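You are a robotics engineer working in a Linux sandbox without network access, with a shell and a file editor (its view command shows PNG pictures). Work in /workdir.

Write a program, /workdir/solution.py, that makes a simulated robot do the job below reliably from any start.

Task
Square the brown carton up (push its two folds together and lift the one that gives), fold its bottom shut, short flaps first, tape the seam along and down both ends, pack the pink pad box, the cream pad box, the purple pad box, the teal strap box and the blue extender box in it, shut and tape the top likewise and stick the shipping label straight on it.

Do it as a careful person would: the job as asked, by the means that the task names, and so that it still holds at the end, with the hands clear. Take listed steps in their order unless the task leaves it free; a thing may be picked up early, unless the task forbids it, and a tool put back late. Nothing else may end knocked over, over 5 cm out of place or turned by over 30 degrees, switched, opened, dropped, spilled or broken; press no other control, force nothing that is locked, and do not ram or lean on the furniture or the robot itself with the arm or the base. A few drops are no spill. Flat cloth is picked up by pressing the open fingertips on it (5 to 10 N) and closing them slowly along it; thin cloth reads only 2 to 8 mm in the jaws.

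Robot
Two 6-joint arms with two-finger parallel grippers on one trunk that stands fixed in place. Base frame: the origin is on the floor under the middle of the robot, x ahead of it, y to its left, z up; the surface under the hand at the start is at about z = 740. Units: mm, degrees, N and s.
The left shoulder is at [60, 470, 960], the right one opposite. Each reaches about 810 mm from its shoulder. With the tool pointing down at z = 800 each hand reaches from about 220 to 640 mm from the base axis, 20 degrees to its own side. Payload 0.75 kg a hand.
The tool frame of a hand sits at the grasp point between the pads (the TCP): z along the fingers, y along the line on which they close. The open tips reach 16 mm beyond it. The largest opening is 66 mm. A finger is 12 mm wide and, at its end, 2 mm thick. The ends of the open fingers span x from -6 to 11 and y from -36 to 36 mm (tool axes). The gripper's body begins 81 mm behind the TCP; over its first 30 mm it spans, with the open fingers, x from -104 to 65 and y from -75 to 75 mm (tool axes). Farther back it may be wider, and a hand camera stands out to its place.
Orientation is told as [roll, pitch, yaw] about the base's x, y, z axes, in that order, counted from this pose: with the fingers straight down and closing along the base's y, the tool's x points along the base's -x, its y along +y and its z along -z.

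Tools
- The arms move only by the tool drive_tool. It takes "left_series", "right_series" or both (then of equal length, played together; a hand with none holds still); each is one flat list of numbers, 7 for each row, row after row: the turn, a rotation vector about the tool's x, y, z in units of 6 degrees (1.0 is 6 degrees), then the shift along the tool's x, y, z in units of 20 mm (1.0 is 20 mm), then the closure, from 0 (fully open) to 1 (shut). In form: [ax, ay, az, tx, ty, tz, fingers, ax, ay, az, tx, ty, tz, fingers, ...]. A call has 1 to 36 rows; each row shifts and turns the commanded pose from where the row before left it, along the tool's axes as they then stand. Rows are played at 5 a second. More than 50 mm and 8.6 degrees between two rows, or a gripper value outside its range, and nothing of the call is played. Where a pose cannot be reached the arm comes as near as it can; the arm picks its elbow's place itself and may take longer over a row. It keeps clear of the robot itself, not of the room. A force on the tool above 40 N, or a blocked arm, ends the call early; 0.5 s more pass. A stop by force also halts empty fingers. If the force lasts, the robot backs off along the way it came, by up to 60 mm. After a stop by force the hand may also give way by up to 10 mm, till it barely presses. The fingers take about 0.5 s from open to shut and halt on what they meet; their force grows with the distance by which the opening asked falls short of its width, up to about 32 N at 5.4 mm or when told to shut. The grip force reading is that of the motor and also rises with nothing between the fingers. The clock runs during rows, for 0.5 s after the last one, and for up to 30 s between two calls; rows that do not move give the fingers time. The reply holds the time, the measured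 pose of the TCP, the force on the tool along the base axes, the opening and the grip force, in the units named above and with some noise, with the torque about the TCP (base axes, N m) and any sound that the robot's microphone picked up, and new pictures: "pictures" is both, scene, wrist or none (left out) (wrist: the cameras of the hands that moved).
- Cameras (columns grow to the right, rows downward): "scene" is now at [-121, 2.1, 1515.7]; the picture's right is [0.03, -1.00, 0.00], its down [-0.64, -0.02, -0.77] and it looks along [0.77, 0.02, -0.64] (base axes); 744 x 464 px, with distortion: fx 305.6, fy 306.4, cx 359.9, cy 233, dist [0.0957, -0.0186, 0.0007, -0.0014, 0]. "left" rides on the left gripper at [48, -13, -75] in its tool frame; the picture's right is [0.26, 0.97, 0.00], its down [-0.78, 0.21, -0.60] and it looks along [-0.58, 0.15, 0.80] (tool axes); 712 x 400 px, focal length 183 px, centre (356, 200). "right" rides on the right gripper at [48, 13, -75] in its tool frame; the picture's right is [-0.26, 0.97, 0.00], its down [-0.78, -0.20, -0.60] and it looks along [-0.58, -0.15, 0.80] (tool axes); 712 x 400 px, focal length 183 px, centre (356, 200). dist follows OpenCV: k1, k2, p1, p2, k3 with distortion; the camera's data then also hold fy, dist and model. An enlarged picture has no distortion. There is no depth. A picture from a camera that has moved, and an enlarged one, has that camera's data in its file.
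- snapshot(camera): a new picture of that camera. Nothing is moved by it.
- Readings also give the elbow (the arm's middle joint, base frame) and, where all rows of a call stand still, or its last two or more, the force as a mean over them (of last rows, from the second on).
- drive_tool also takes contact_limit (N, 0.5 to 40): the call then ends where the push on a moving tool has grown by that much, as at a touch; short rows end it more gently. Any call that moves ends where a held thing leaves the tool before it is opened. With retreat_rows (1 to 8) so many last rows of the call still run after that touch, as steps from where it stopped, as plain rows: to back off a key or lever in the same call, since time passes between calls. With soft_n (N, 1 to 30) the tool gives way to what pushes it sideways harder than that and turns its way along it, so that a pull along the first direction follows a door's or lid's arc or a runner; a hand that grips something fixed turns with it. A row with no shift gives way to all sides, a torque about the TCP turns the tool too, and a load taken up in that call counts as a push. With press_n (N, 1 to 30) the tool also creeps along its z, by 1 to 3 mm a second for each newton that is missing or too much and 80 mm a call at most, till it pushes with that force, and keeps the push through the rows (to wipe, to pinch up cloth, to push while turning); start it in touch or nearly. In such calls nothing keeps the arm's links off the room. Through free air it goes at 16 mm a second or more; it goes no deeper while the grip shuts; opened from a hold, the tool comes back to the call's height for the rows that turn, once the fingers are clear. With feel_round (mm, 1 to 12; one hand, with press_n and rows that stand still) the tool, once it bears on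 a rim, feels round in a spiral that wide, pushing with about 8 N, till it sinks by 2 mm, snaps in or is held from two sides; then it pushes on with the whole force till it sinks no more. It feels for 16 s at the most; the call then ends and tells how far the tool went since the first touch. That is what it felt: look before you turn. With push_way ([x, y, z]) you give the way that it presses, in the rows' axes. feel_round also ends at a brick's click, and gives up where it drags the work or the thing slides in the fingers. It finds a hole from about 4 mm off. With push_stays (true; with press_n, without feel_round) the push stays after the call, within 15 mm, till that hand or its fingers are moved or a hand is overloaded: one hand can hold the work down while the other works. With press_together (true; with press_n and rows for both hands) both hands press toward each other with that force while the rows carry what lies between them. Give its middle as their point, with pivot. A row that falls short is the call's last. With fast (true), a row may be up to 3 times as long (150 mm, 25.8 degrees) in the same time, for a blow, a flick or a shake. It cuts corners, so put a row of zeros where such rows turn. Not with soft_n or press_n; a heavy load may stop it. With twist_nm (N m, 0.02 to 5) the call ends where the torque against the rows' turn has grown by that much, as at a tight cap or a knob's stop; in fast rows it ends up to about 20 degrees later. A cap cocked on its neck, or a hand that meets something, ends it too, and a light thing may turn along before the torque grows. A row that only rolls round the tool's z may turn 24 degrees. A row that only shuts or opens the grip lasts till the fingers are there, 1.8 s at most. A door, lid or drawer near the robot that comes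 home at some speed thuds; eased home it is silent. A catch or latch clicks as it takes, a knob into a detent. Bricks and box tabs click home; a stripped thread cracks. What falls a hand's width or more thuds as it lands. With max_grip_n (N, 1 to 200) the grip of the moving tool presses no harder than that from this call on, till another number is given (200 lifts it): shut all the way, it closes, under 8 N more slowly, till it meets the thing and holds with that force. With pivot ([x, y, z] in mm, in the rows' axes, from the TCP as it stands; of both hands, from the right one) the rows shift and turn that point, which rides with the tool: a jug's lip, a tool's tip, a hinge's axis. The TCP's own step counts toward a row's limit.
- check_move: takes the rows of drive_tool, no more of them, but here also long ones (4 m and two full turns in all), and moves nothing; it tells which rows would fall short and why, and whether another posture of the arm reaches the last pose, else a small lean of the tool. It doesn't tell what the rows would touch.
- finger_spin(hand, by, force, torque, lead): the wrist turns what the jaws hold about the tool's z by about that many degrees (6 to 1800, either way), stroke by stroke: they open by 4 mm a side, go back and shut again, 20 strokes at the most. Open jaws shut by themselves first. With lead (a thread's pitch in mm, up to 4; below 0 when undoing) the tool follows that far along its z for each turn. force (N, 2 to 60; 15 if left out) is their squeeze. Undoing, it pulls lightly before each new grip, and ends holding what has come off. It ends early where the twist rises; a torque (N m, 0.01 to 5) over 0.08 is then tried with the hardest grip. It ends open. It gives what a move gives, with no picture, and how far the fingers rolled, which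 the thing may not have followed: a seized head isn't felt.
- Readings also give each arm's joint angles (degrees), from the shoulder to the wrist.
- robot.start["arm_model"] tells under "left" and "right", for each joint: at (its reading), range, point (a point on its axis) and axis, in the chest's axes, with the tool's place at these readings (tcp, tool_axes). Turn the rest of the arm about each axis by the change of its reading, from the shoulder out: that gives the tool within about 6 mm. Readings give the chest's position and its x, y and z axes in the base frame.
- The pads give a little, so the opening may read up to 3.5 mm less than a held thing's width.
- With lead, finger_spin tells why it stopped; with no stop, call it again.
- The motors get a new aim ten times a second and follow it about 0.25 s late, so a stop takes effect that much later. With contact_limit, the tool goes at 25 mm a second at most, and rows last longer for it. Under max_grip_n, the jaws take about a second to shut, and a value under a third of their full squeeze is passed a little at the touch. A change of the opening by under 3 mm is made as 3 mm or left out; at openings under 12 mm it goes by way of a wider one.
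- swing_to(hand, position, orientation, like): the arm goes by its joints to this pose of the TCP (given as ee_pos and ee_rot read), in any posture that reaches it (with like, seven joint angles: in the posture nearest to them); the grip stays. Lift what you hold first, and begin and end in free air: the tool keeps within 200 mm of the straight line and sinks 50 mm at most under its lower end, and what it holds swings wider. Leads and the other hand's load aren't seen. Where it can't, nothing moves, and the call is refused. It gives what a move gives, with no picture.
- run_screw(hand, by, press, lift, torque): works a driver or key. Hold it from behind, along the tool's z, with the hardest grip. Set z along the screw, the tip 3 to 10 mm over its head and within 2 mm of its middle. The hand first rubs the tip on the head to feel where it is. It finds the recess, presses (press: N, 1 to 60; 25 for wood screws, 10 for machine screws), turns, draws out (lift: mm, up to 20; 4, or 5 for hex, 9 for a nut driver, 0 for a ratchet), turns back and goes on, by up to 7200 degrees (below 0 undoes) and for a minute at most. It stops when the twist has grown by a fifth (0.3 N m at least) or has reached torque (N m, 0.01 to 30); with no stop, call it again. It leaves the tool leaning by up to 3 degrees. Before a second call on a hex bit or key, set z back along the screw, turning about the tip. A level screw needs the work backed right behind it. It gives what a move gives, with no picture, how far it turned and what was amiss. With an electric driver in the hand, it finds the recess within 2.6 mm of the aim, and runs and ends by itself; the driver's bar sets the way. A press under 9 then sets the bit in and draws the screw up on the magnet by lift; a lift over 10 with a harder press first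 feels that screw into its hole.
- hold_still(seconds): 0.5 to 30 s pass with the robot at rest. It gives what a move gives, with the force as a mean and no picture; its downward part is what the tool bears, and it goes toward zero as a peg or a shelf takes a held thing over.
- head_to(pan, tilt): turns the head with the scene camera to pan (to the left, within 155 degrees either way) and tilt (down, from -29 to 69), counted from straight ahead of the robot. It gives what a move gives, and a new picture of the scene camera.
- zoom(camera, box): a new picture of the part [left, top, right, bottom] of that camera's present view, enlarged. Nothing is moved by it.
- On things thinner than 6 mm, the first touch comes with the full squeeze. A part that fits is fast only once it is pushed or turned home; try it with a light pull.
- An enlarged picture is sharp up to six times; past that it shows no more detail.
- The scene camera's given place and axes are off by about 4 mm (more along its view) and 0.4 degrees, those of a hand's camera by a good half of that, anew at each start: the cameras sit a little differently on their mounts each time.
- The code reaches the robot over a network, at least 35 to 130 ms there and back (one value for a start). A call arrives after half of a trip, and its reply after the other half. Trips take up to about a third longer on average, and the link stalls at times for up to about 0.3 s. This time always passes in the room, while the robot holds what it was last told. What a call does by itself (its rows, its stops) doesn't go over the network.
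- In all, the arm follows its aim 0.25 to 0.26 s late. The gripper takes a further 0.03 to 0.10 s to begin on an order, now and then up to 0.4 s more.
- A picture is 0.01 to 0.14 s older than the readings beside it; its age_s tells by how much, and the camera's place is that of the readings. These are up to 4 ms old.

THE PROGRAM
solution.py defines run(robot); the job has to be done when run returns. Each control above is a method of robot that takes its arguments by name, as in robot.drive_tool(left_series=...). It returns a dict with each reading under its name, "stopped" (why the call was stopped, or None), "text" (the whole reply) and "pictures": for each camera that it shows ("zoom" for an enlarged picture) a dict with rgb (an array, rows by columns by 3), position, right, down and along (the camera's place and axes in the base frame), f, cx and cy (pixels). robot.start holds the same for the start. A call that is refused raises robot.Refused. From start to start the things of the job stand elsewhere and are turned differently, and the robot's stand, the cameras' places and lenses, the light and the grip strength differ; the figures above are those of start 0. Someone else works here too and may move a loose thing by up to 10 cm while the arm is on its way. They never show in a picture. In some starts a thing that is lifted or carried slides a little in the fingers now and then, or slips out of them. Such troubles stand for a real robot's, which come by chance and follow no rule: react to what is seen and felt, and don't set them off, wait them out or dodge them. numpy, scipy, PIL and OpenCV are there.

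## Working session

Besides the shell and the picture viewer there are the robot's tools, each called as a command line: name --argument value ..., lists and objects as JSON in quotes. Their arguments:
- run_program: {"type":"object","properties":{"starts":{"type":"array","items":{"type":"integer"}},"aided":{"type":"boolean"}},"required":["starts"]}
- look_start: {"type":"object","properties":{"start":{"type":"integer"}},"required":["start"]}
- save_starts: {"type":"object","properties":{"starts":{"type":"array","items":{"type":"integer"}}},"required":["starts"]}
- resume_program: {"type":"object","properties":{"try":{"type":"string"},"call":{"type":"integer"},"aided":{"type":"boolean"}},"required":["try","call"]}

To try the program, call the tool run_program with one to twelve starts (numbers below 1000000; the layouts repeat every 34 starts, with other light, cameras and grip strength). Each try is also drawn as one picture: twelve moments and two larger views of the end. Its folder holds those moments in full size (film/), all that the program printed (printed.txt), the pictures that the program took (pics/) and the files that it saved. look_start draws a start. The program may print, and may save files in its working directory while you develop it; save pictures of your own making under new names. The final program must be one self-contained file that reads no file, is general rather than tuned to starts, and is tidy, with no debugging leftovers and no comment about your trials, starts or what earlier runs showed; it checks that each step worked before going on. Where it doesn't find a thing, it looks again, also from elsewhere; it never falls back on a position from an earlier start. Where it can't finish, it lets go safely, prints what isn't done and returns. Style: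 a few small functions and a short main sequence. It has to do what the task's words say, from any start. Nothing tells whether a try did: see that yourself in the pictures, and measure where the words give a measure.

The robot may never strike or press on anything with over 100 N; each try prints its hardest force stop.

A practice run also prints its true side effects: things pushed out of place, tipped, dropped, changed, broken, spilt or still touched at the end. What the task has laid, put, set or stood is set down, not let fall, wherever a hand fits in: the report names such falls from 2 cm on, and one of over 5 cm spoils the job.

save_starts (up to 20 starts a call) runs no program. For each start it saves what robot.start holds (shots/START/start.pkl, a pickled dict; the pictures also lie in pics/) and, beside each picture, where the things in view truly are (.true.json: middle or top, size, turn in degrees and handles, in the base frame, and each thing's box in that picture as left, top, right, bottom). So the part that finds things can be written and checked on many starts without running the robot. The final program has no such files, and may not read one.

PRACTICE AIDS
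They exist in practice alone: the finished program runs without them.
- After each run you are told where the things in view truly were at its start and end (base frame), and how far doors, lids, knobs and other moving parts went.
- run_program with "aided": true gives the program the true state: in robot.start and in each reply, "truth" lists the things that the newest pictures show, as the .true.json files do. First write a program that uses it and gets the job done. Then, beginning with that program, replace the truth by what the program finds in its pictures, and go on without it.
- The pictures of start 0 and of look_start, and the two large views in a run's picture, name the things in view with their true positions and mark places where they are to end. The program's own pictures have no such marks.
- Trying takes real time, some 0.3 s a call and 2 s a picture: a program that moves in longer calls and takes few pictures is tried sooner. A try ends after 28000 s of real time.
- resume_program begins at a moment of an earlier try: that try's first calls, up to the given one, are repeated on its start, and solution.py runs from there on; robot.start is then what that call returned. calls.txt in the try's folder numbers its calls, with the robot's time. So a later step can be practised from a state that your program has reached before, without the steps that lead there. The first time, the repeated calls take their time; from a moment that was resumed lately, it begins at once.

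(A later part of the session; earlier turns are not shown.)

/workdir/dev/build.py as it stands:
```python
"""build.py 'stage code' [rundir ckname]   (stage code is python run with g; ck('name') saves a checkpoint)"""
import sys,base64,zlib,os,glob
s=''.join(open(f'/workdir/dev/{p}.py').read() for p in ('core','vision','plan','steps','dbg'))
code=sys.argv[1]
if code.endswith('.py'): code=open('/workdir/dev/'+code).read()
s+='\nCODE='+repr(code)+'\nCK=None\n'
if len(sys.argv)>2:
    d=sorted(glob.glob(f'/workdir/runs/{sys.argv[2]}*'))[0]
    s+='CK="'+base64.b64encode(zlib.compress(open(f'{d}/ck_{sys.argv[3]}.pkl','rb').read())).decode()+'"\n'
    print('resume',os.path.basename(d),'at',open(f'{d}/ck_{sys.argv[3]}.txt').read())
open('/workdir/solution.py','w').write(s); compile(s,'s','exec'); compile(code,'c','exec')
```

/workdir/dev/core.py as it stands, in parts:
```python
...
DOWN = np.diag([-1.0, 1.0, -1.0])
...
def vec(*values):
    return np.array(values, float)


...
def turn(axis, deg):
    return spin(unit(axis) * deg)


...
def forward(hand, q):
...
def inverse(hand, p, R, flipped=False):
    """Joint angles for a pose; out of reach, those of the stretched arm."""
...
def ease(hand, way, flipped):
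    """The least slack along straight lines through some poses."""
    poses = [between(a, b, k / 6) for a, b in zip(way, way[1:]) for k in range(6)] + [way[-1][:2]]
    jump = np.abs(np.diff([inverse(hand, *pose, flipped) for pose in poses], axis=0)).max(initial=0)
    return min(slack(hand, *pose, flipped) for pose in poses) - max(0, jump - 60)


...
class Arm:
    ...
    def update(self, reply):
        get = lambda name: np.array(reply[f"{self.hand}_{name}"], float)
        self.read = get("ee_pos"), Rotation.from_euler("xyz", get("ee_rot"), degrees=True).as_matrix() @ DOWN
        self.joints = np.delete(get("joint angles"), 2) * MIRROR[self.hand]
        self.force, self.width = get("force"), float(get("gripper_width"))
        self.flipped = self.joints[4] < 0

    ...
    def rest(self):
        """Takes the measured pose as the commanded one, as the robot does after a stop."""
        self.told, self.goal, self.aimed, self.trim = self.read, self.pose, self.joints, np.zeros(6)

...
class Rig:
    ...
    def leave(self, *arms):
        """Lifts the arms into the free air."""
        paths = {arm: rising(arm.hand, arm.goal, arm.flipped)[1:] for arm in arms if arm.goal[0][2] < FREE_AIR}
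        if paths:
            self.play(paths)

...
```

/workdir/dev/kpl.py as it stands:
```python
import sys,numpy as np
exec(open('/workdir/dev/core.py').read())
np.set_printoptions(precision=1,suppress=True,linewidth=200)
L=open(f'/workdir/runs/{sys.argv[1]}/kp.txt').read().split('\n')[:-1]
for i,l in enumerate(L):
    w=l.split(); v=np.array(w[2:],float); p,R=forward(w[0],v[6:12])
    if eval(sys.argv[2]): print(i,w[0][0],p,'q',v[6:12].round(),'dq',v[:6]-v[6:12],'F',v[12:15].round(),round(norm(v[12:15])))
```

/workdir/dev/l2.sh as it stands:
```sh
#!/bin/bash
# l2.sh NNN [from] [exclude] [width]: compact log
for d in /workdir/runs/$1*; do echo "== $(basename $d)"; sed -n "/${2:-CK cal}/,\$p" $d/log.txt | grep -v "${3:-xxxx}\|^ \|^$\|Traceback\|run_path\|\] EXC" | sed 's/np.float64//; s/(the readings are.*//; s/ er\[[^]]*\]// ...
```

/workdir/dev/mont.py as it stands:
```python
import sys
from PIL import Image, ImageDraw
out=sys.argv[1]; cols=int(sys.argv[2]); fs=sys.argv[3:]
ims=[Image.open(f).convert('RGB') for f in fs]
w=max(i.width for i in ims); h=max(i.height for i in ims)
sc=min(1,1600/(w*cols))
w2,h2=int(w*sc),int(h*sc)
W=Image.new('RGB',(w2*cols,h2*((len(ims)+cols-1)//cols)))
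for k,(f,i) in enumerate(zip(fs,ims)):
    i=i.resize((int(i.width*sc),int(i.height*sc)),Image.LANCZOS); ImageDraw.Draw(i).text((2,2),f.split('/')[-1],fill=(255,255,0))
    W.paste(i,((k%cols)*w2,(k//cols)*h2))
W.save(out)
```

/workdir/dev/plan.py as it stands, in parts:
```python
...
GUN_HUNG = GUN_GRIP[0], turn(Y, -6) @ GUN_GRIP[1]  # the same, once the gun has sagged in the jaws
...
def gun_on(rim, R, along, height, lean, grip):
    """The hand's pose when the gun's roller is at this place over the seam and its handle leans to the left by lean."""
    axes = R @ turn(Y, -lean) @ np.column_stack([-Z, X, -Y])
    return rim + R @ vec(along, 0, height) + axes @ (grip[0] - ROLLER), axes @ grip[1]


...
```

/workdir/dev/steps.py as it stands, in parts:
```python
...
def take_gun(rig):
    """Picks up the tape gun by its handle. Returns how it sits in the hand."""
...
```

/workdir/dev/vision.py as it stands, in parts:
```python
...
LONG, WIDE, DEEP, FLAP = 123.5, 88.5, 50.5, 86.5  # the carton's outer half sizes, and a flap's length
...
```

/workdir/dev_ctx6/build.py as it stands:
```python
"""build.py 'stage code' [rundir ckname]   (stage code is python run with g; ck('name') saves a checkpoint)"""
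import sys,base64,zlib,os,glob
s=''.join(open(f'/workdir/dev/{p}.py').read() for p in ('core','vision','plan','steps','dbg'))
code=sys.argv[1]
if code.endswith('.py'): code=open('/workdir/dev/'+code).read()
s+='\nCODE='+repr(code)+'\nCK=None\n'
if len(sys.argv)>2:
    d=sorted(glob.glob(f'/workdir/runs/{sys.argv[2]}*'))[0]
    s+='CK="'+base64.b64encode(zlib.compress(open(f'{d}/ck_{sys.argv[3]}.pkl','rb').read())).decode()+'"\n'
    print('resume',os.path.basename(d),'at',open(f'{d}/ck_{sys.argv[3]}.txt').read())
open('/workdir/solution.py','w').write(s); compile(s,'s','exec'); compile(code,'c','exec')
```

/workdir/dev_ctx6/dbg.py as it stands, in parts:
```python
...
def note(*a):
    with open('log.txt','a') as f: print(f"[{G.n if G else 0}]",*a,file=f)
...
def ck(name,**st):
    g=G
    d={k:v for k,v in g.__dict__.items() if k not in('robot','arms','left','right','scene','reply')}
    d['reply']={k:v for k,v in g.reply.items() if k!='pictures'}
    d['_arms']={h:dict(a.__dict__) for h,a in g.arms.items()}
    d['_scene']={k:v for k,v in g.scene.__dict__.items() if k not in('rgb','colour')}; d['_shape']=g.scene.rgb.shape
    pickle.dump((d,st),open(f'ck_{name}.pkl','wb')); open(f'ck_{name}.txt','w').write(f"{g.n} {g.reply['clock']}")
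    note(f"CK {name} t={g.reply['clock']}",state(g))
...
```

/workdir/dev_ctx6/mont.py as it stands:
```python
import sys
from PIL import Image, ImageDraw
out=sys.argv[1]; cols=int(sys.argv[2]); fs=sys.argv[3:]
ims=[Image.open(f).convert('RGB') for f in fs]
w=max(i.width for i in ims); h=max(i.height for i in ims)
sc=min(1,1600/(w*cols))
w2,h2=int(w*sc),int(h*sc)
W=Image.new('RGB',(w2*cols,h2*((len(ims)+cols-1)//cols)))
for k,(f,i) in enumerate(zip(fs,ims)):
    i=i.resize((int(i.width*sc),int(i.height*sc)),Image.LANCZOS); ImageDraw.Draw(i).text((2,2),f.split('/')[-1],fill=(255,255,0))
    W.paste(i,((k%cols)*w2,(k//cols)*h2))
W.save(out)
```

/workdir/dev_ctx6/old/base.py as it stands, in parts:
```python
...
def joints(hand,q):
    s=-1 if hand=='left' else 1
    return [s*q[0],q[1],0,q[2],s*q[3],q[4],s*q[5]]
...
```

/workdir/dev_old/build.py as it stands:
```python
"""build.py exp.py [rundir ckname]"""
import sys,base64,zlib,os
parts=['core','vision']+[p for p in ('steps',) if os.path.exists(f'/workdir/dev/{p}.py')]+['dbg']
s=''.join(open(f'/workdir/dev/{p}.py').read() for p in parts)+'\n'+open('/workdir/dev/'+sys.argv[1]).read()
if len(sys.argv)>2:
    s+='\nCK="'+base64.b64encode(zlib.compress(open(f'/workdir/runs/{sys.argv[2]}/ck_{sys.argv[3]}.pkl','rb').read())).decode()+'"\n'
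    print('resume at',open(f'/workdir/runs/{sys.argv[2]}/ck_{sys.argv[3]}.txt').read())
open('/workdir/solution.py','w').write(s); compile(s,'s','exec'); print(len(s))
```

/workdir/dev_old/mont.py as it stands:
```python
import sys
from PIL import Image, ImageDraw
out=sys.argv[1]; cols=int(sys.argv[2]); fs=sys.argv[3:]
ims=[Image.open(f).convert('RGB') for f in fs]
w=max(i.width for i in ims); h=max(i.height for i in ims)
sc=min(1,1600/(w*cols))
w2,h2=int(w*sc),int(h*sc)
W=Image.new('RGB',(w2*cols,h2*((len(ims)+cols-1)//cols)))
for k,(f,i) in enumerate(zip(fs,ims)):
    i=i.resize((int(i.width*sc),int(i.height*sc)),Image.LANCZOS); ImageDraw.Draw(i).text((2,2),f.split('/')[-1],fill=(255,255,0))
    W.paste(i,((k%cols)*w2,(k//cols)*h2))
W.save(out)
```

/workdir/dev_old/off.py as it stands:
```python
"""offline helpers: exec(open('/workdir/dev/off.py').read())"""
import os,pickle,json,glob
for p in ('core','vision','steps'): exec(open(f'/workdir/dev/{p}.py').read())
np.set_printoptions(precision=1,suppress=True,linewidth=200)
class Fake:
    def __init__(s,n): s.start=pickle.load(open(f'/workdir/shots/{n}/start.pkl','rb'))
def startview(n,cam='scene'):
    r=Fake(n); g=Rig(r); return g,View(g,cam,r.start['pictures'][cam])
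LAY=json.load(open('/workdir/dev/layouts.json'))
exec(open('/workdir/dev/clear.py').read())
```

run_program --starts '[5,32,21]' --aided true

```text
start 5: the program ran to its end; ended at 233 s after 153 calls; force stops 0; side effects: order carton left bottom is still touched; picture: runs/064_start5/film.png
truly, at the start (base frame, mm): brown carton middle [427.0, -69.0, 742.0], turned -77.0 degrees; pink pad box middle [396.0, 121.0, 767.0], turned -177.0 degrees; brown carton inside top [383.0, -79.0, 828.0], turned -77.0 degrees; cream pad box middle [541.0, 123.0, 767.0], turned 178.0 degrees; purple pad box middle [350.0, 206.0, 767.0], turned -179.0 degrees; teal strap box middle [473.0, 208.0, 764.0], turned -176.0 degrees; blue extender box middle [584.0, 210.0, 764.0], turned 177.0 degrees; shipping label middle [717.0, -289.0, 815.0], turned -70.0 degrees; goods board middle [465.0, 165.0, 744.0], turned 91.0 degrees; brown carton back bottom flap middle [372.0, -256.0, 752.0], turned to 0.0 degrees (shut 90.0, open 0.0); brown carton back wall middle [464.0, -235.0, 752.0], turned to 178.0 degrees (shut 90.0, open 0.0); brown carton front bottom flap middle [335.0, -90.0, 742.0], turned to 0.0 degrees (shut 90.0, open 0.0); brown carton left bottom flap middle [331.0, -55.0, 749.0], turned to 0.0 degrees (shut 90.0, open 0.0); brown carton left wall middle [419.0, -35.0, 749.0], turned to 2.0 degrees (shut 90.0, open 0.0); brown carton back top flap middle [555.0, -215.0, 752.0], turned to 0.0 degrees (shut 90.0, open 0.0); brown carton front top flap middle [518.0, -49.0, 742.0], turned to 0.0 degrees (shut 90.0, open 0.0)
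truly, at the end (base frame, mm): brown carton middle [426.0, -339.0, 876.0], turned -62.0 degrees; pink pad box middle [396.0, 121.0, 767.0], turned -177.0 degrees; cream pad box middle [541.0, 123.0, 767.0], turned 178.0 degrees; purple pad box middle [350.0, 206.0, 767.0], turned -179.0 degrees; teal strap box middle [473.0, 208.0, 764.0], turned -176.0 degrees; blue extender box middle [584.0, 210.0, 764.0], turned 177.0 degrees; shipping label middle [717.0, -289.0, 815.0], turned -70.0 degrees; brown carton left bottom flap middle [461.0, -224.0, 953.0], turned to 47.2 degrees (shut 90.0, open 0.0); brown carton left wall middle [448.0, -195.0, 876.0], turned to 86.6 degrees (shut 90.0, open 0.0); brown carton left top flap middle [448.0, -195.0, 786.0], turned to 0.1 degrees (shut 90.0, open 0.0); brown carton front bottom flap middle [410.0, -348.0, 966.0], turned to -24.4 degrees (shut 90.0, open 0.0); brown carton back bottom flap middle [585.0, -267.0, 970.0], turned to -1.4 degrees (shut 90.0, open 0.0); brown carton back wall middle [584.0, -267.0, 876.0], turned to 93.4 degrees (shut 90.0, open 0.0); brown carton front top flap middle [426.0, -339.0, 783.0], turned to 0.8 degrees (shut 90.0, open 0.0); brown carton right bottom flap middle [546.0, -378.0, 946.0], turned to 58.1 degrees (shut 90.0, open 0.0); brown carton back top flap middle [584.0, -267.0, 783.0], turned to 0.4 degrees (shut 90.0, open 0.0)
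truly, parts that move: brown carton back bottom flap turns from 90 (shut) to 0 (open) degrees: 0 at the start, -7.3 to 0 on the way, -1.4 at the end; brown carton back wall turns from 90 (shut) to 0 (open) degrees: 178 at the start, 45 to 178 on the way, 93.4 at the end; brown carton front bottom flap turns from 90 (shut) to 0 (open) degrees: 0 at the start, -46.6 to 0.1 on the way, -24.4 at the end; brown carton left bottom flap turns from 90 (shut) to 0 (open) degrees: 0 at the start, 0 to 49.2 on the way, 47.2 at the end; brown carton left wall turns from 90 (shut) to 0 (open) degrees: 2 at the start, 2 to 135 on the way, 86.6 at the end; brown carton back top flap turns from 90 (shut) to 0 (open) degrees: 0 at the start, 0 to 0.8 on the way, 0.4 at the end; brown carton front top flap turns from 90 (shut) to 0 (open) degrees: 0 at the start, -0.5 to 0.9 on the way, 0.8 at the end; brown carton left top flap turns from 90 (shut) to 0 (open) degrees: 0 at the start, 0 to 0.1 on the way, 0.1 at the end
EXC Failed('the carton with its bottom ajar was not found')

start 32: the program ran to its end; ended at 263 s after 177 calls; force stops 0; side effects: order carton back bottom is still touched; order carton front bottom is still touched; order gun is still touched; picture: runs/064_start32/film.png
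truly, at the start (base frame, mm): brown carton middle [432.0, -159.0, 742.0], turned -114.0 degrees; pink pad box middle [515.0, 173.0, 767.0], turned 2.0 degrees; brown carton inside top [392.0, -140.0, 828.0], turned -114.0 degrees; cream pad box middle [370.0, 173.0, 767.0], turned -3.0 degrees; purple pad box middle [560.0, 87.0, 767.0], turned 0.0 degrees; teal strap box middle [437.0, 87.0, 764.0], turned 3.0 degrees; blue extender box middle [325.0, 87.0, 764.0], turned -4.0 degrees; shipping label middle [698.0, -383.0, 815.0], turned -75.0 degrees; brown carton back wall middle [362.0, -313.0, 752.0], turned to 178.0 degrees (shut 90.0, open 0.0); brown carton back bottom flap middle [277.0, -275.0, 752.0], turned to 0.0 degrees (shut 90.0, open 0.0); brown carton left wall middle [447.0, -127.0, 749.0], turned to 2.0 degrees (shut 90.0, open 0.0); brown carton back top flap middle [448.0, -352.0, 752.0], turned to 0.0 degrees (shut 90.0, open 0.0); brown carton front bottom flap middle [347.0, -120.0, 742.0], turned to 0.0 degrees (shut 90.0, open 0.0); brown carton left bottom flap middle [365.0, -90.0, 749.0], turned to 0.0 degrees (shut 90.0, open 0.0); brown carton front top flap middle [518.0, -197.0, 742.0], turned to 0.0 degrees (shut 90.0, open 0.0); brown carton left top flap middle [529.0, -164.0, 749.0], turned to 0.0 degrees (shut 90.0, open 0.0)
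truly, at the end (base frame, mm): brown carton middle [320.0, -237.0, 876.0], turned -69.0 degrees; pink pad box middle [515.0, 173.0, 767.0], turned 2.0 degrees; brown carton inside top [401.0, -207.0, 921.0], turned -69.0 degrees; cream pad box middle [370.0, 173.0, 767.0], turned -3.0 degrees; purple pad box middle [560.0, 87.0, 767.0], turned 0.0 degrees; teal strap box middle [436.0, 89.0, 764.0], turned 4.0 degrees; blue extender box middle [325.0, 87.0, 764.0], turned -4.0 degrees; shipping label middle [698.0, -383.0, 815.0], turned -75.0 degrees; brown carton left bottom flap middle [374.0, -131.0, 923.0], turned to 90.0 degrees (shut 90.0, open 0.0); red tape gun middle [440.0, -553.0, 1086.0], turned 8.0 degrees; brown carton front bottom flap middle [360.0, -222.0, 927.0], turned to 90.3 degrees (shut 90.0, open 0.0); brown carton left wall middle [358.0, -91.0, 876.0], turned to 91.2 degrees (shut 90.0, open 0.0); brown carton back bottom flap middle [441.0, -188.0, 927.0], turned to 90.3 degrees (shut 90.0, open 0.0); brown carton back wall middle [481.0, -173.0, 876.0], turned to 88.8 degrees (shut 90.0, open 0.0); brown carton right bottom flap middle [427.0, -279.0, 923.0], turned to 90.0 degrees (shut 90.0, open 0.0); brown carton left top flap middle [358.0, -91.0, 786.0], turned to 0.0 degrees (shut 90.0, open 0.0)
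truly, parts that move: brown carton back wall turns from 90 (shut) to 0 (open) degrees: 178 at the start, 45 to 178 on the way, 88.8 at the end; brown carton back bottom flap turns from 90 (shut) to 0 (open) degrees: 0 at the start, -1.5 to 90.3 on the way, 90.3 at the end; brown carton left wall turns from 90 (shut) to 0 (open) degrees: 2 at the start, 2 to 135 on the way, 91.2 at the end; brown carton back top flap turns from 90 (shut) to 0 (open) degrees: 0 at the start, -0.2 to 1 on the way, 0.2 at the end; brown carton front bottom flap turns from 90 (shut) to 0 (open) degrees: 0 at the start, -1.5 to 90.3 on the way, 90.3 at the end; brown carton left bottom flap turns from 90 (shut) to 0 (open) degrees: 0 at the start, 0 to 100.9 on the way, 90 at the end; brown carton front top flap turns from 90 (shut) to 0 (open) degrees: 0 at the start, 0 to 4.8 on the way, 4.8 at the end; brown carton left top flap turns from 90 (shut) to 0 (open) degrees: 0 at the start, 0 to 0 on the way, 0 at the end
EXC Failed('it found no way there; nothing moved')

start 21: the program ran to its end; ended at 286 s after 191 calls; force stops 0; side effects: order carton back bottom is still touched; order carton front bottom is still touched; order gun is still touched; picture: runs/064_start21/film.png
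truly, at the start (base frame, mm): pink pad box middle [385.0, 27.0, 767.0], turned 177.0 degrees; brown carton inside top [391.0, -189.0, 828.0], turned -81.0 degrees; cream pad box middle [530.0, 13.0, 767.0], turned 172.0 degrees; purple pad box middle [349.0, 117.0, 767.0], turned 175.0 degrees; teal strap box middle [471.0, 105.0, 764.0], turned 178.0 degrees; blue extender box middle [583.0, 95.0, 764.0], turned 171.0 degrees; shipping label middle [702.0, -352.0, 815.0], turned -114.0 degrees; brown carton left bottom flap middle [341.0, -162.0, 749.0], turned to 0.0 degrees (shut 90.0, open 0.0); brown carton front bottom flap middle [342.0, -197.0, 742.0], turned to 0.0 degrees (shut 90.0, open 0.0); brown carton left wall middle [429.0, -147.0, 749.0], turned to 2.0 degrees (shut 90.0, open 0.0); brown carton back bottom flap middle [369.0, -365.0, 752.0], turned to 0.0 degrees (shut 90.0, open 0.0); brown carton back wall middle [462.0, -350.0, 752.0], turned to 178.0 degrees (shut 90.0, open 0.0); brown carton left top flap middle [518.0, -133.0, 749.0], turned to 0.0 degrees (shut 90.0, open 0.0); brown carton front top flap middle [528.0, -167.0, 742.0], turned to 0.0 degrees (shut 90.0, open 0.0); brown carton back top flap middle [554.0, -335.0, 752.0], turned to 0.0 degrees (shut 90.0, open 0.0); goods board middle [459.0, 63.0, 744.0], turned 85.0 degrees
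truly, at the end (base frame, mm): brown carton middle [317.0, -239.0, 876.0], turned -71.0 degrees; pink pad box middle [385.0, 27.0, 767.0], turned 177.0 degrees; brown carton inside top [399.0, -211.0, 921.0], turned -71.0 degrees; cream pad box middle [530.0, 13.0, 767.0], turned 172.0 degrees; purple pad box middle [349.0, 117.0, 767.0], turned 175.0 degrees; teal strap box middle [471.0, 105.0, 764.0], turned 178.0 degrees; blue extender box middle [583.0, 95.0, 764.0], turned 171.0 degrees; shipping label middle [702.0, -352.0, 815.0], turned -114.0 degrees; brown carton left bottom flap middle [374.0, -135.0, 923.0], turned to 90.0 degrees (shut 90.0, open 0.0); red tape gun middle [563.0, -453.0, 1268.0], turned -38.0 degrees; brown carton front bottom flap middle [358.0, -225.0, 927.0], turned to 90.3 degrees (shut 90.0, open 0.0); brown carton left wall middle [359.0, -94.0, 876.0], turned to 90.8 degrees (shut 90.0, open 0.0); brown carton back bottom flap middle [440.0, -194.0, 927.0], turned to 90.3 degrees (shut 90.0, open 0.0); brown carton back wall middle [481.0, -180.0, 876.0], turned to 89.2 degrees (shut 90.0, open 0.0); brown carton right bottom flap middle [424.0, -284.0, 923.0], turned to 90.0 degrees (shut 90.0, open 0.0); brown carton left top flap middle [360.0, -94.0, 786.0], turned to 0.0 degrees (shut 90.0, open 0.0)
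truly, parts that move: brown carton left bottom flap turns from 90 (shut) to 0 (open) degrees: 0 at the start, 0 to 99.1 on the way, 90 at the end; brown carton front bottom flap turns from 90 (shut) to 0 (open) degrees: 0 at the start, 0 to 90.3 on the way, 90.3 at the end; brown carton left wall turns from 90 (shut) to 0 (open) degrees: 2 at the start, 2 to 135 on the way, 90.8 at the end; brown carton back bottom flap turns from 90 (shut) to 0 (open) degrees: 0 at the start, 0 to 90.3 on the way, 90.3 at the end; brown carton back wall turns from 90 (shut) to 0 (open) degrees: 178 at the start, 45 to 178 on the way, 89.2 at the end; brown carton left top flap turns from 90 (shut) to 0 (open) degrees: 0 at the start, 0 to 0 on the way, 0 at the end; brown carton front top flap turns from 90 (shut) to 0 (open) degrees: 0 at the start, 0 to 5.6 on the way, 5.5 at the end; brown carton back top flap turns from 90 (shut) to 0 (open) degrees: 0 at the start, -0.2 to 0.8 on the way, 0.2 at the end
EXC Failed('it found no way there; nothing moved')
```

```bash
cd /workdir && dev/l2.sh 064_start5 "CK cal" "locate\|opened" 200; dev/l2.sh 064_start32 "CK cal" "locate\|opened\|over\|short\|behind\|round\|far\|held" 200;  dev/l2.sh 064_start21 "CK held" "locate\|opened" 200
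```

```text
== 064_start5
[50] CK cal t=46.5 C [427, -69, 742] -77 tilt 0 left.wall=2
[55] best 7 [389.5 -167.1 -77.8]
[61] slid C [377, -82, 742] -78 tilt 0 back.wall=178 left.wall=2 L p[283.3 -68.1 765.9] e[3. 0.1 2.2] F[8. -14. -5.] w0 R p[420.2 -271.8 770.8] e[7.5 2.8 6.3] F[14. 5. 1.] w0
[62] slid C [375, -84, 742] -79 tilt 0 back.wall=178 left.wall=2 L p[282. -68.3 765.8] e[1.7 -0.1 2.1] F[7. -12. -3.] w0 R p[414.5 -274.5 770.5] e[1.9 0.1 6. ] F[15. 7. 1.] w0
 0 [(10, 18)] 3 [(13, 20)] 6 [(12, 21)] 9 [(12, 19)] 12 [(14, 24)] 15 [(15, 20)] 18 [(18, 26)] 21 [(20, 29)]
[83] squeezed 21 -0.6 C [374, -76, 742] -79 tilt 0 back.wall=178 left.wall=2 L p[343.4 46.6 756.6] e[2. -0.2 6.7] F[-11. 14. 18.] w0 R p[426.2 -372.3 757.9] e[6.8 -19.5 0.6] F[0. -22. 18.] w0
[86] upright C [392, -165, 746] -78 tilt 2 back.wall=85 left.wall=95 L p[357.8 -35.9 757.5] e[0.5 4.6 -4.8] F[0. -1. 4.] w0 R p[409.9 -282.9 926.1] e[3.8 0.7 8.8] F[-11. -9. 13.] w0
 2 [(11, 22)]
[90] over C [392, -165, 742] -78 tilt 0 back.wall=76 left.wall=104 R p[403.4 -251.6 921.6] e[2.7 3.8 11. ] F[-10. -6. 14.] w0
[91] over C [393, -168, 742] -78 tilt 0 back.wall=65 left.wall=115 R p[397.5 -225.7 907.8] e[1.5 5.2 5.5] F[-8. -5. 8.] w0
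[92] over C [393, -177, 742] -78 tilt 0 back.wall=53 left.wall=127 R p[391.8 -205. 890.7] e[0.3 2.9 0.6] F[-10. -10. 2.] w0
[93] over C [392, -174, 742] -78 tilt 0 back.wall=45 left.wall=135 R p[387.1 -188.8 872.1] e[-0.4 -1.7 -2.4] F[-9. -12. 2.] w0
[94] over C [386, -150, 742] -79 tilt 0 back.wall=45 left.wall=135 R p[385.2 -175.1 860.8] e[0.1 -0.5 -1.4] F[-11. -13. 2.] w0
[102] CK sq t=134.6 C [385, -148, 742] -79 tilt 0 back.wall=87 right.wall=93
[102] best 8 [400. -200. -70.]
 0 [(-1, 17), (1, 16)] 2 [(1, 20), (4, 18)] 4 [(1, 24), (7, 16)] 6 [(3, 27), (9, 20)] 8 [(3, 31), (12, 21)]
[118] down C [327, -232, 877] -62 tilt 90 back.wall=96 left.wall=84 right.wall=84 L p[405.4 -54.8 877.1] e[-1.1 0.9 0.1] F[-14. 22. 9.] w44 R p[520. -311.3 878.3] e[9.2 -10. 1.3] F[-14. -7. 8.] w44
[127] CK up t=180.3 C [326, -230, 876] -62 tilt 90 left.wall=83 right.wall=83
[135] short C [375, -204, 875] -39 tilt 90 back.b=-7 back.wall=132 front.b=-47 left.b=47 left.wall=48 right.b=13 right.wall=48
[140] rolled C [430, -286, 909] -59 tilt 81 back.wall=92 front.b=-29 left.b=25 left.wall=88 right.b=102 right.wall=88
[145] behind C [423, -279, 890] -69 tilt 90 back.wall=91 front.b=-24 left.b=49 left.wall=89 right.b=58 right.wall=89
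[146] far C [426, -339, 876] -62 tilt 90 back.wall=93 front.b=-24 left.b=47 left.wall=87 right.b=58
[152] at exc L p[290.3 -81.3 1008.1] e[0.5 0.3 -4.7] F[9. -17. 1.] w24.1 R p[443.8 -196.3 938.4] e[-0.7 4.5 7. ] F[1. 3. 13.] w0
[152] C [426, -339, 876] -62 tilt 90 back.wall=93 front.b=-24 left.b=47 left.wall=87 right.b=58
== 064_start32
[45] CK cal t=35.5 C(old) [432, -159, 742] -114 tilt 0 back.wall=178
[49] best 7 [442.8 -187.1 -93.3]
[54] slid C [449, -106, 744] -94 tilt 1 back.wall=178 left.wall=2 L p[362.2 -66.5 770.4] e[0.8 -4.5 6.6] F[8. -16. -4.] w0 R p[438.5 -295.9 769.2] e[2. 1. 4.7] F[-14. -8. 11.] w0
[55] slid C [449, -106, 744] -94 tilt 1 back.wall=178 left.wall=2 L p[361.6 -63.5 770.6] e[0.1 -1.5 6.8] F[9. -20. -2.] w0 R p[438.9 -295.6 769.1] e[2.4 1.3 4.6] F[-12. -6. 9.] w0
 0 [(1, 15)] 3 [(4, 17)] 6 [(6, 17)] 9 [(9, 23)] 12 [(11, 24)] 15 [(13, 26)] 18 [(14, 27)] 21 [(16, 29)] 24 [(18, 30)]
[79] squeezed 24 -5.8 C [457, -96, 742] -95 tilt 0 back.wall=178 left.wall=2 L p[461. 35.6 756.9] e[10.4 2.6 7.1] F[-5. 12. 12.] w0 R p[425.2 -388.1 758.5] e[3.7 -18.5 1.3] F[-14. -23. 14.] w0
[82] upright C [444, -189, 745] -94 tilt 2 back.wall=87 left.wall=93 L p[445.4 -50.7 756.7] e[4.3 5.1 -5.6] F[9. -8. -11.] w0 R p[428.5 -302.9 926.6] e[1.8 -0.4 9.3] F[-11. -8. 8.] w0
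 2 [(11, 20)]
[98] CK sq t=125.3 C [442, -176, 742] -95 tilt 0 back.wall=87 right.wall=93
[98] best 8 [400. -200. -70.]
 0 [(1, 18), (0, 5)] 2 [(3, 16), (2, 5)] 4 [(4, 19), (3, 6)] 6 [(6, 20), (5, 8)] 8 [(7, 22), (7, 11)] 10 [(10, 25), (9, 12)]
[115] down C [333, -236, 876] -65 tilt 90 back.wall=95 left.wall=85 right.wall=85 L p[409.6 -54.8 874.5] e[2.3 2.8 -2.5] F[-11. 19. 7.] w44.5 R p[519.6 -312. 875.9] e[9.7 -12.6 -1.1] F[-10. -9. 5.] w4
[124] CK up t=171 C [332, -233, 876] -64 tilt 90 left.wall=85 right.wall=85
[139] rolled C [338, -231, 876] -66 tilt 90 back.b=41 back.wall=89 front.b=44 left.b=93 left.wall=91 right.b=92 right.wall=91
[173] lifted pivot -5 O-err [-2.3 -1.6 -6.8] w 22 
[174] grip [0.4 0. -0.6 0.7 -5.6 -0. ] 0.77
[175] REFUSED swing_to it found no way there; nothing moved
[175] at exc L p[374. -138.4 941.8] e[5.9 -3.7 44.3] F[1. 1. 19.] w66.1 R p[406.6 -575. 1087.3] e[0. 0. 0.] F[2. -2. -13.] w22
[175] C [320, -237, 876] -69 tilt 90 back.b=90 back.wall=89 front.b=90 left.b=90 left.wall=91 right.b=90
== 064_start21
[171] CK held t=261.1 C [317, -239, 876] -71 tilt 90 back.b=90 back.wall=89 front.b=90 front.t=6 left.b=90 left.wall=91 right.b=90
[186] lifted pivot -2.5 O-err [-6.4 -4.3 -2. ] w 21.9 
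[187] grip [-0.9 0.5 -3.4 -0.1 -3.7 0.8] 0.92
[189] REFUSED swing_to it found no way there; nothing moved
[189] at exc L p[377.2 -141.4 943.2] e[4.8 -4. 45.7] F[-0. 1. 21.] w65.9 R p[542.2 -428.3 1243.7] e[0. 0. 0.] F[16. -1. 2.] w21.9
[189] C [317, -239, 876] -71 tilt 90 back.b=90 back.wall=89 front.b=90 left.b=90 left.wall=91 right.b=90
```

```bash
cd /workdir && tail -2 runs/064_start32/kp.txt | cut -c1-110; tail -2 runs/064_start21/kp.txt | cut -c1-110; tail -3 runs/064_start32/calls.txt | cut -c1-300;  tail -4 runs/064_start21/calls.txt | cut -c1-300; python3 dev/kpl.py 064_start5 "i>=102 and i<122" | cut -c1-150; ls runs/064_start5/film;  python3 dev/mont.py view/a.png 2 runs/064_start5/film/0[89]* $(ls runs/064_start5/pics/*zoom.png | tail -4 | head -2)
```

```text
right drive_tool -27.847 -17.975 119.887 26.077 50.043 -47.024 -27.882 -15.629 121.069 26.213 49.989 -47.845 3
right drive_tool -27.847 -19.746 107.949 22.468 62.672 -40.606 -27.953 -17.447 109.296 22.278 62.399 -41.181 1
right drive_tool -29.891 -12.776 101.44 25.059 68.644 -53.388 -29.457 -10.329 102.846 24.244 68.107 -53.241 0.
right swing_to -0.361 -15.58 105.494 87.177 14.788 -23.341 -0.587 -12.995 105.815 87.2 15.193 -22.685 16.3 -1.
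174 261.4 s zoom
175 262.6 s drive_tool
176 262.7 s snapshot
187 282.3 s zoom
188 283.4 s drive_tool
189 285.8 s swing_to
190 286.0 s snapshot
102 r [ 559.7 -344.4  894.5] q [  -7.   59.   62. -105. -104.   56.] dq [-0.2 -0.6 -0.4  0.2 -0.1  0.1] F [-13.   3.   4.] 14
103 l [ 399.2  -14.6 1091.6] q [-50.  12. 101.  47. -20. -37.] dq [ 0.2 -2.3 -1.2  0.4  0.1 -0.7] F [ 1. -0. -8.] 8
104 r [ 503.7 -354.7 1122.8] q [ -10.   24.   75. -105. -104.   57.] dq [-0.1 -2.5  0.3  0.2 -0.  -0.2] F [13. -2.  0.] 14
105 l [ 441.2  255.6 1094.3] q [-36. -11. 107.  23.  42. -14.] dq [ 0.2 -1.9 -0.   0.2  0.2 -0.2] F [10. -9.  3.] 14
106 l [ 213.2  403.6 1099.7] q [-23. -34. 113.  -0. 103.   2.] dq [ 0.1 -0.9 -0.  -0.1  0.4  0.4] F [ 9. -6.  6.] 12
107 r [ 600.  -351.8 1268.2] q [ -3.   9.  84. -73. -52.  46.] dq [ 0.2 -2.2  0.2  1.   0.2 -0.5] F [17. -2.  4.] 17
108 r [ 588.5 -421.8 1279. ] q [  5.  -6.  94. -47.  -1.  34.] dq [ 0.2 -2.  -0.1  1.3  0.5 -1.3] F [15.  3.  1.] 15
109 r [ 456.2 -428.3 1165. ] q [ 13. -20. 104. -19.  50.  19.] dq [ 0.2 -1.5  0.  -0.7  0.3  0.4] F [12.  2.  6.] 14
110 r [ 211.6 -386.2 1101.5] q [ 21. -35. 113.   7. 102.   6.] dq [-0.  -0.8  0.1  0.2  0.3 -0.3] F [9. 3. 6.] 11
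111 l [ 340.2  -58.4 1119.3] q [-62.  22.  59.  -0.  57.   6.] dq [-0.1 -0.3 -0.7 -0.1 -0.7  0.1] F [-9. 16. -8.] 20
112 r [ 324.1 -337.2 1131.9] q [  8. -12.  94.  29. 101. -54.] dq [-0.2  0.2 -0.9  0.5 -0.1 -0.5] F [-11.  -1.  -8.] 13
113 r [ 461.1 -354.8 1124.1] q [  -4.   12.   74.   46.  100. -117.] dq [-0.2 -0.2 -0.8  0.6 -0.1 -0.4] F [-16.   2.  -7.] 18
114 l [340.  -60.3 977.9] q [-62.  24.  83.  -0.  30.   6.] dq [ 0.  -0.4 -0.1 -0.2  0.1  0.3] F [ 2. -0.  6.] 6
115 r [ 494.9 -349.2  998.3] q [  -3.   30.   73.   46.  100. -117.] dq [ 0.2  0.  -1.2  0.5  0.2  0.3] F [-18.   1.  -4.] 19
116 l [ 378.  -139.8  972.3] q [-62.  47.  42.  -0.  52.   6.] dq [ 0.3  2.6 -0.2  0.   0.5 -0.2] F [-15.  27.  13.] 33
117 r [ 466.9 -277.6  965.7] q [   8.   23.   88.   44.   82. -115.] dq [ 1.7  0.9  1.  -1.2 -0.2  0.8] F [19. -6. 22.] 30
118 l [ 297.7 -155.7  990.4] q [-71.  39.  55.  10.  43.  -8.] dq [-0.2 -0.3 -0.2  0.  -0.1 -0.2] F [ 0. -3.  6.] 6
119 r [ 539.1 -253.6 1018.5] q [   8.   42.   47.   50.  103. -100.] dq [ 0.1 -1.7  1.4 -0.3 -0.8 -1.8] F [24.  4. 12.] 27
120 l [ 297.2 -156.7  937.2] q [-71.  41.  61.  12.  35. -11.] dq [-0.1 -0.3 -0.   0.  -0.1  0. ] F [ 2. -4.  7.] 8
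121 r [ 541.2 -252.2  960. ] q [   8.   44.   55.   49.   96. -107.] dq [ 0.  -0.3  0.7 -0.  -0.7 -0.5] F [6. 1. 8.] 10
00_0s.png
01_12s.png
02_30s.png
03_47s.png
04_64s.png
05_81s.png
06_98s.png
07_123s.png
08_147s.png
09_173s.png
10_209s.png
11_233s.png
```

View /workdir/view/a.png

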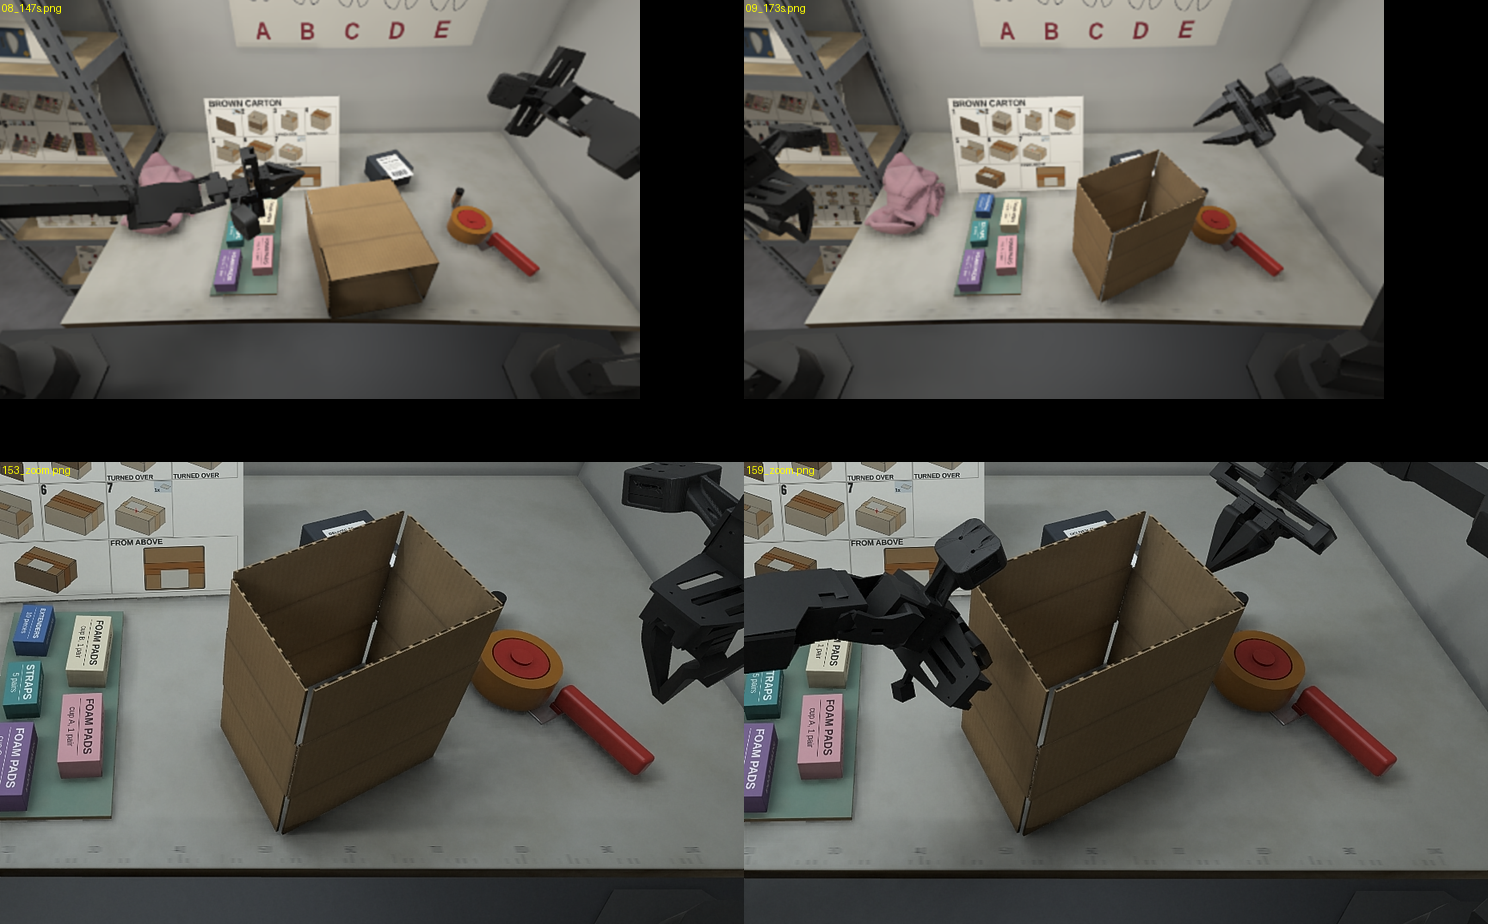

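```bash
cd /workdir && grep -h "CK sq\|  down C\|CK up\|  short C" runs/056_start5/log.txt runs/061_start5/log.txt runs/056_start33/log.txt runs/064_start21/log.txt | cut -c1-150; grep -h -A8 "CK sq" runs/064_start21/log.txt | grep press | cut -c1-60|tr '\n' ' '; python3 - <<'E'
exec(open('/workdir/dev/off.py').read())
for rim,R,q0 in ((vec(400,-207,927),turn(Z,-68),vec(-27.8,-19.7,108,22.5,62.7,-40.6)),(vec(399,-211,927),turn(Z,-71),vec(-30,-12.8,101.4,25,68.6,-53.4))):
  stroke = (LONG + 45, 40, 20), (LONG + 30, -42, 20), (30, 12, 25), (-LONG, 12, 45), (-LONG - 15, -30, 45)
  way=[gun_on(rim,R,*at,GUN_HUNG) for at in stroke]
  print([round(ease('right',way,f)) for f in (False,True)])
  for f in (False,True): print(f,inverse('right',*way[0],f),inverse('right',*way[-1],f))
E
```

```text
[91] CK sq t=122.8 C [394.0, -136.0, 742.0] -78.0 tilt 0 back.wall=88 right.wall=92
[104]   down C [262.0, -241.0, 877.0] -73.0 tilt 90 back.wall=94 left.wall=86 right.wall=86
[113] CK up t=164.8 C [258.0, -239.0, 876.0] -73.0 tilt 90 back.wall=93 right.wall=87
[122]   short C [259.0, -241.0, 876.0] -73.0 tilt 90 back.wall=92 left.b=87 left.wall=88 right.b=102 right.wall=88
[92] CK sq t=125.3 C [388.0, -144.0, 742.0] -78.0 tilt 0 back.wall=88 right.wall=92
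[105]   down C [268.0, -247.0, 876.0] -69.0 tilt 90 back.wall=95 left.wall=85 right.wall=85
[114] CK up t=167.4 C [265.0, -243.0, 876.0] -69.0 tilt 90 back.wall=94 right.wall=86
[123]   short C [267.0, -248.0, 876.0] -68.0 tilt 90 back.wall=92 left.b=88 left.wall=88 right.b=103 right.wall=88
[90] CK sq t=117.0 C [477.0, -280.0, 742.0] -85.0 tilt 0 back.wall=87 left.wall=93 right.wall=93
[104]   down C [322.0, -229.0, 876.0] -71.0 tilt 90 back.wall=91 left.wall=89 right.wall=89
[113] CK up t=160.1 C [320.0, -226.0, 876.0] -70.0 tilt 90 left.wall=90 right.wall=90
[122]   short C [320.0, -227.0, 876.0] -70.0 tilt 90 back.wall=91 left.b=94 left.wall=89 right.b=101 right.wall=89
[106] CK sq t=137.8 C [386.0, -248.0, 742.0] -82.0 tilt 0 back.wall=87 right.wall=93
[125]   down C [327.0, -237.0, 878.0] -67.0 tilt 90 back.wall=92 left.wall=88 right.wall=88 L p[410.6 -51.9 879. ] e[4.1 3.8 2.1] er[-0.1  0.2  0.8] F
[134] CK up t=184.8 C [327.0, -235.0, 876.0] -66.0 tilt 90 left.wall=88 right.wall=88
[144]   short C [327.0, -236.0, 876.0] -66.0 tilt 90 back.wall=92 left.b=93 left.wall=88 right.b=102 right.wall=88
[120]    press 0 [(0, 16), (1, 16)] [121]    press 2 [(0, 20), (1, 17)] [122]    press 4 [(1, 24), (4, 19)] [123]    press 6 [(3, 28), (7, 22)] [124]    press 8 [(3, 31), (10, 23)] [1, 16]
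False [  26.9  -18.2  107.3  -24.8   42.7 -173.6] [  81.7   35.3   60.7  -63.1   87.6 -137. ]
True [ 26.9 -18.2 107.3 155.2 -42.7   6.4] [ 81.7  35.3  60.7 116.9 -87.6  43. ]
[7, 13]
False [  28.1  -19.4  108.4  -28.7   44.7 -168.3] [  80.5   38.3   55.6  -62.9   90.2 -138.1]
True [ 28.1 -19.4 108.4 151.3 -44.7  11.7] [ 80.5  38.3  55.6 117.1 -90.2  41.9]
```

```bash
cd /workdir; cat > dev/x4.py <<'E'
grip=take_gun(g); A=g.right; g.leave(A); ck('gunup',rim=rim,R=R,grip=grip)
def sw(q,like=True):
    p,Q=forward('right',q); kw=dict(like=np.insert(q,2,0).tolist()) if like else {}
    try:
        r=robot.swing_to(hand='right',position=p.tolist(),orientation=Rotation.from_matrix(Q@DOWN).as_euler('xyz',degrees=True).tolist(),**kw)
        A.update(r); A.rest(); note('ok',q,A.joints,p,r['clock']); return True
    except robot.Refused as e: note('REF',q,p,str(e)[:200]); return False
q0=A.joints.copy(); q1=vec(26.9,-18.2,107.3,155.2,-42.7,6.4)
for f in (1,2/3,.5,1/3,.25,.15,.08):
    if sw(q0+(q1-q0)*f): sw(q0)
for d in np.eye(6)[[0,3,4,5]]:
    if sw(q0+(q1-q0)*d/3): sw(q0)
E
python3 dev/build.py x4.py 064_start32 held
```

```text
resume 064_start32 at 159 240.8
```

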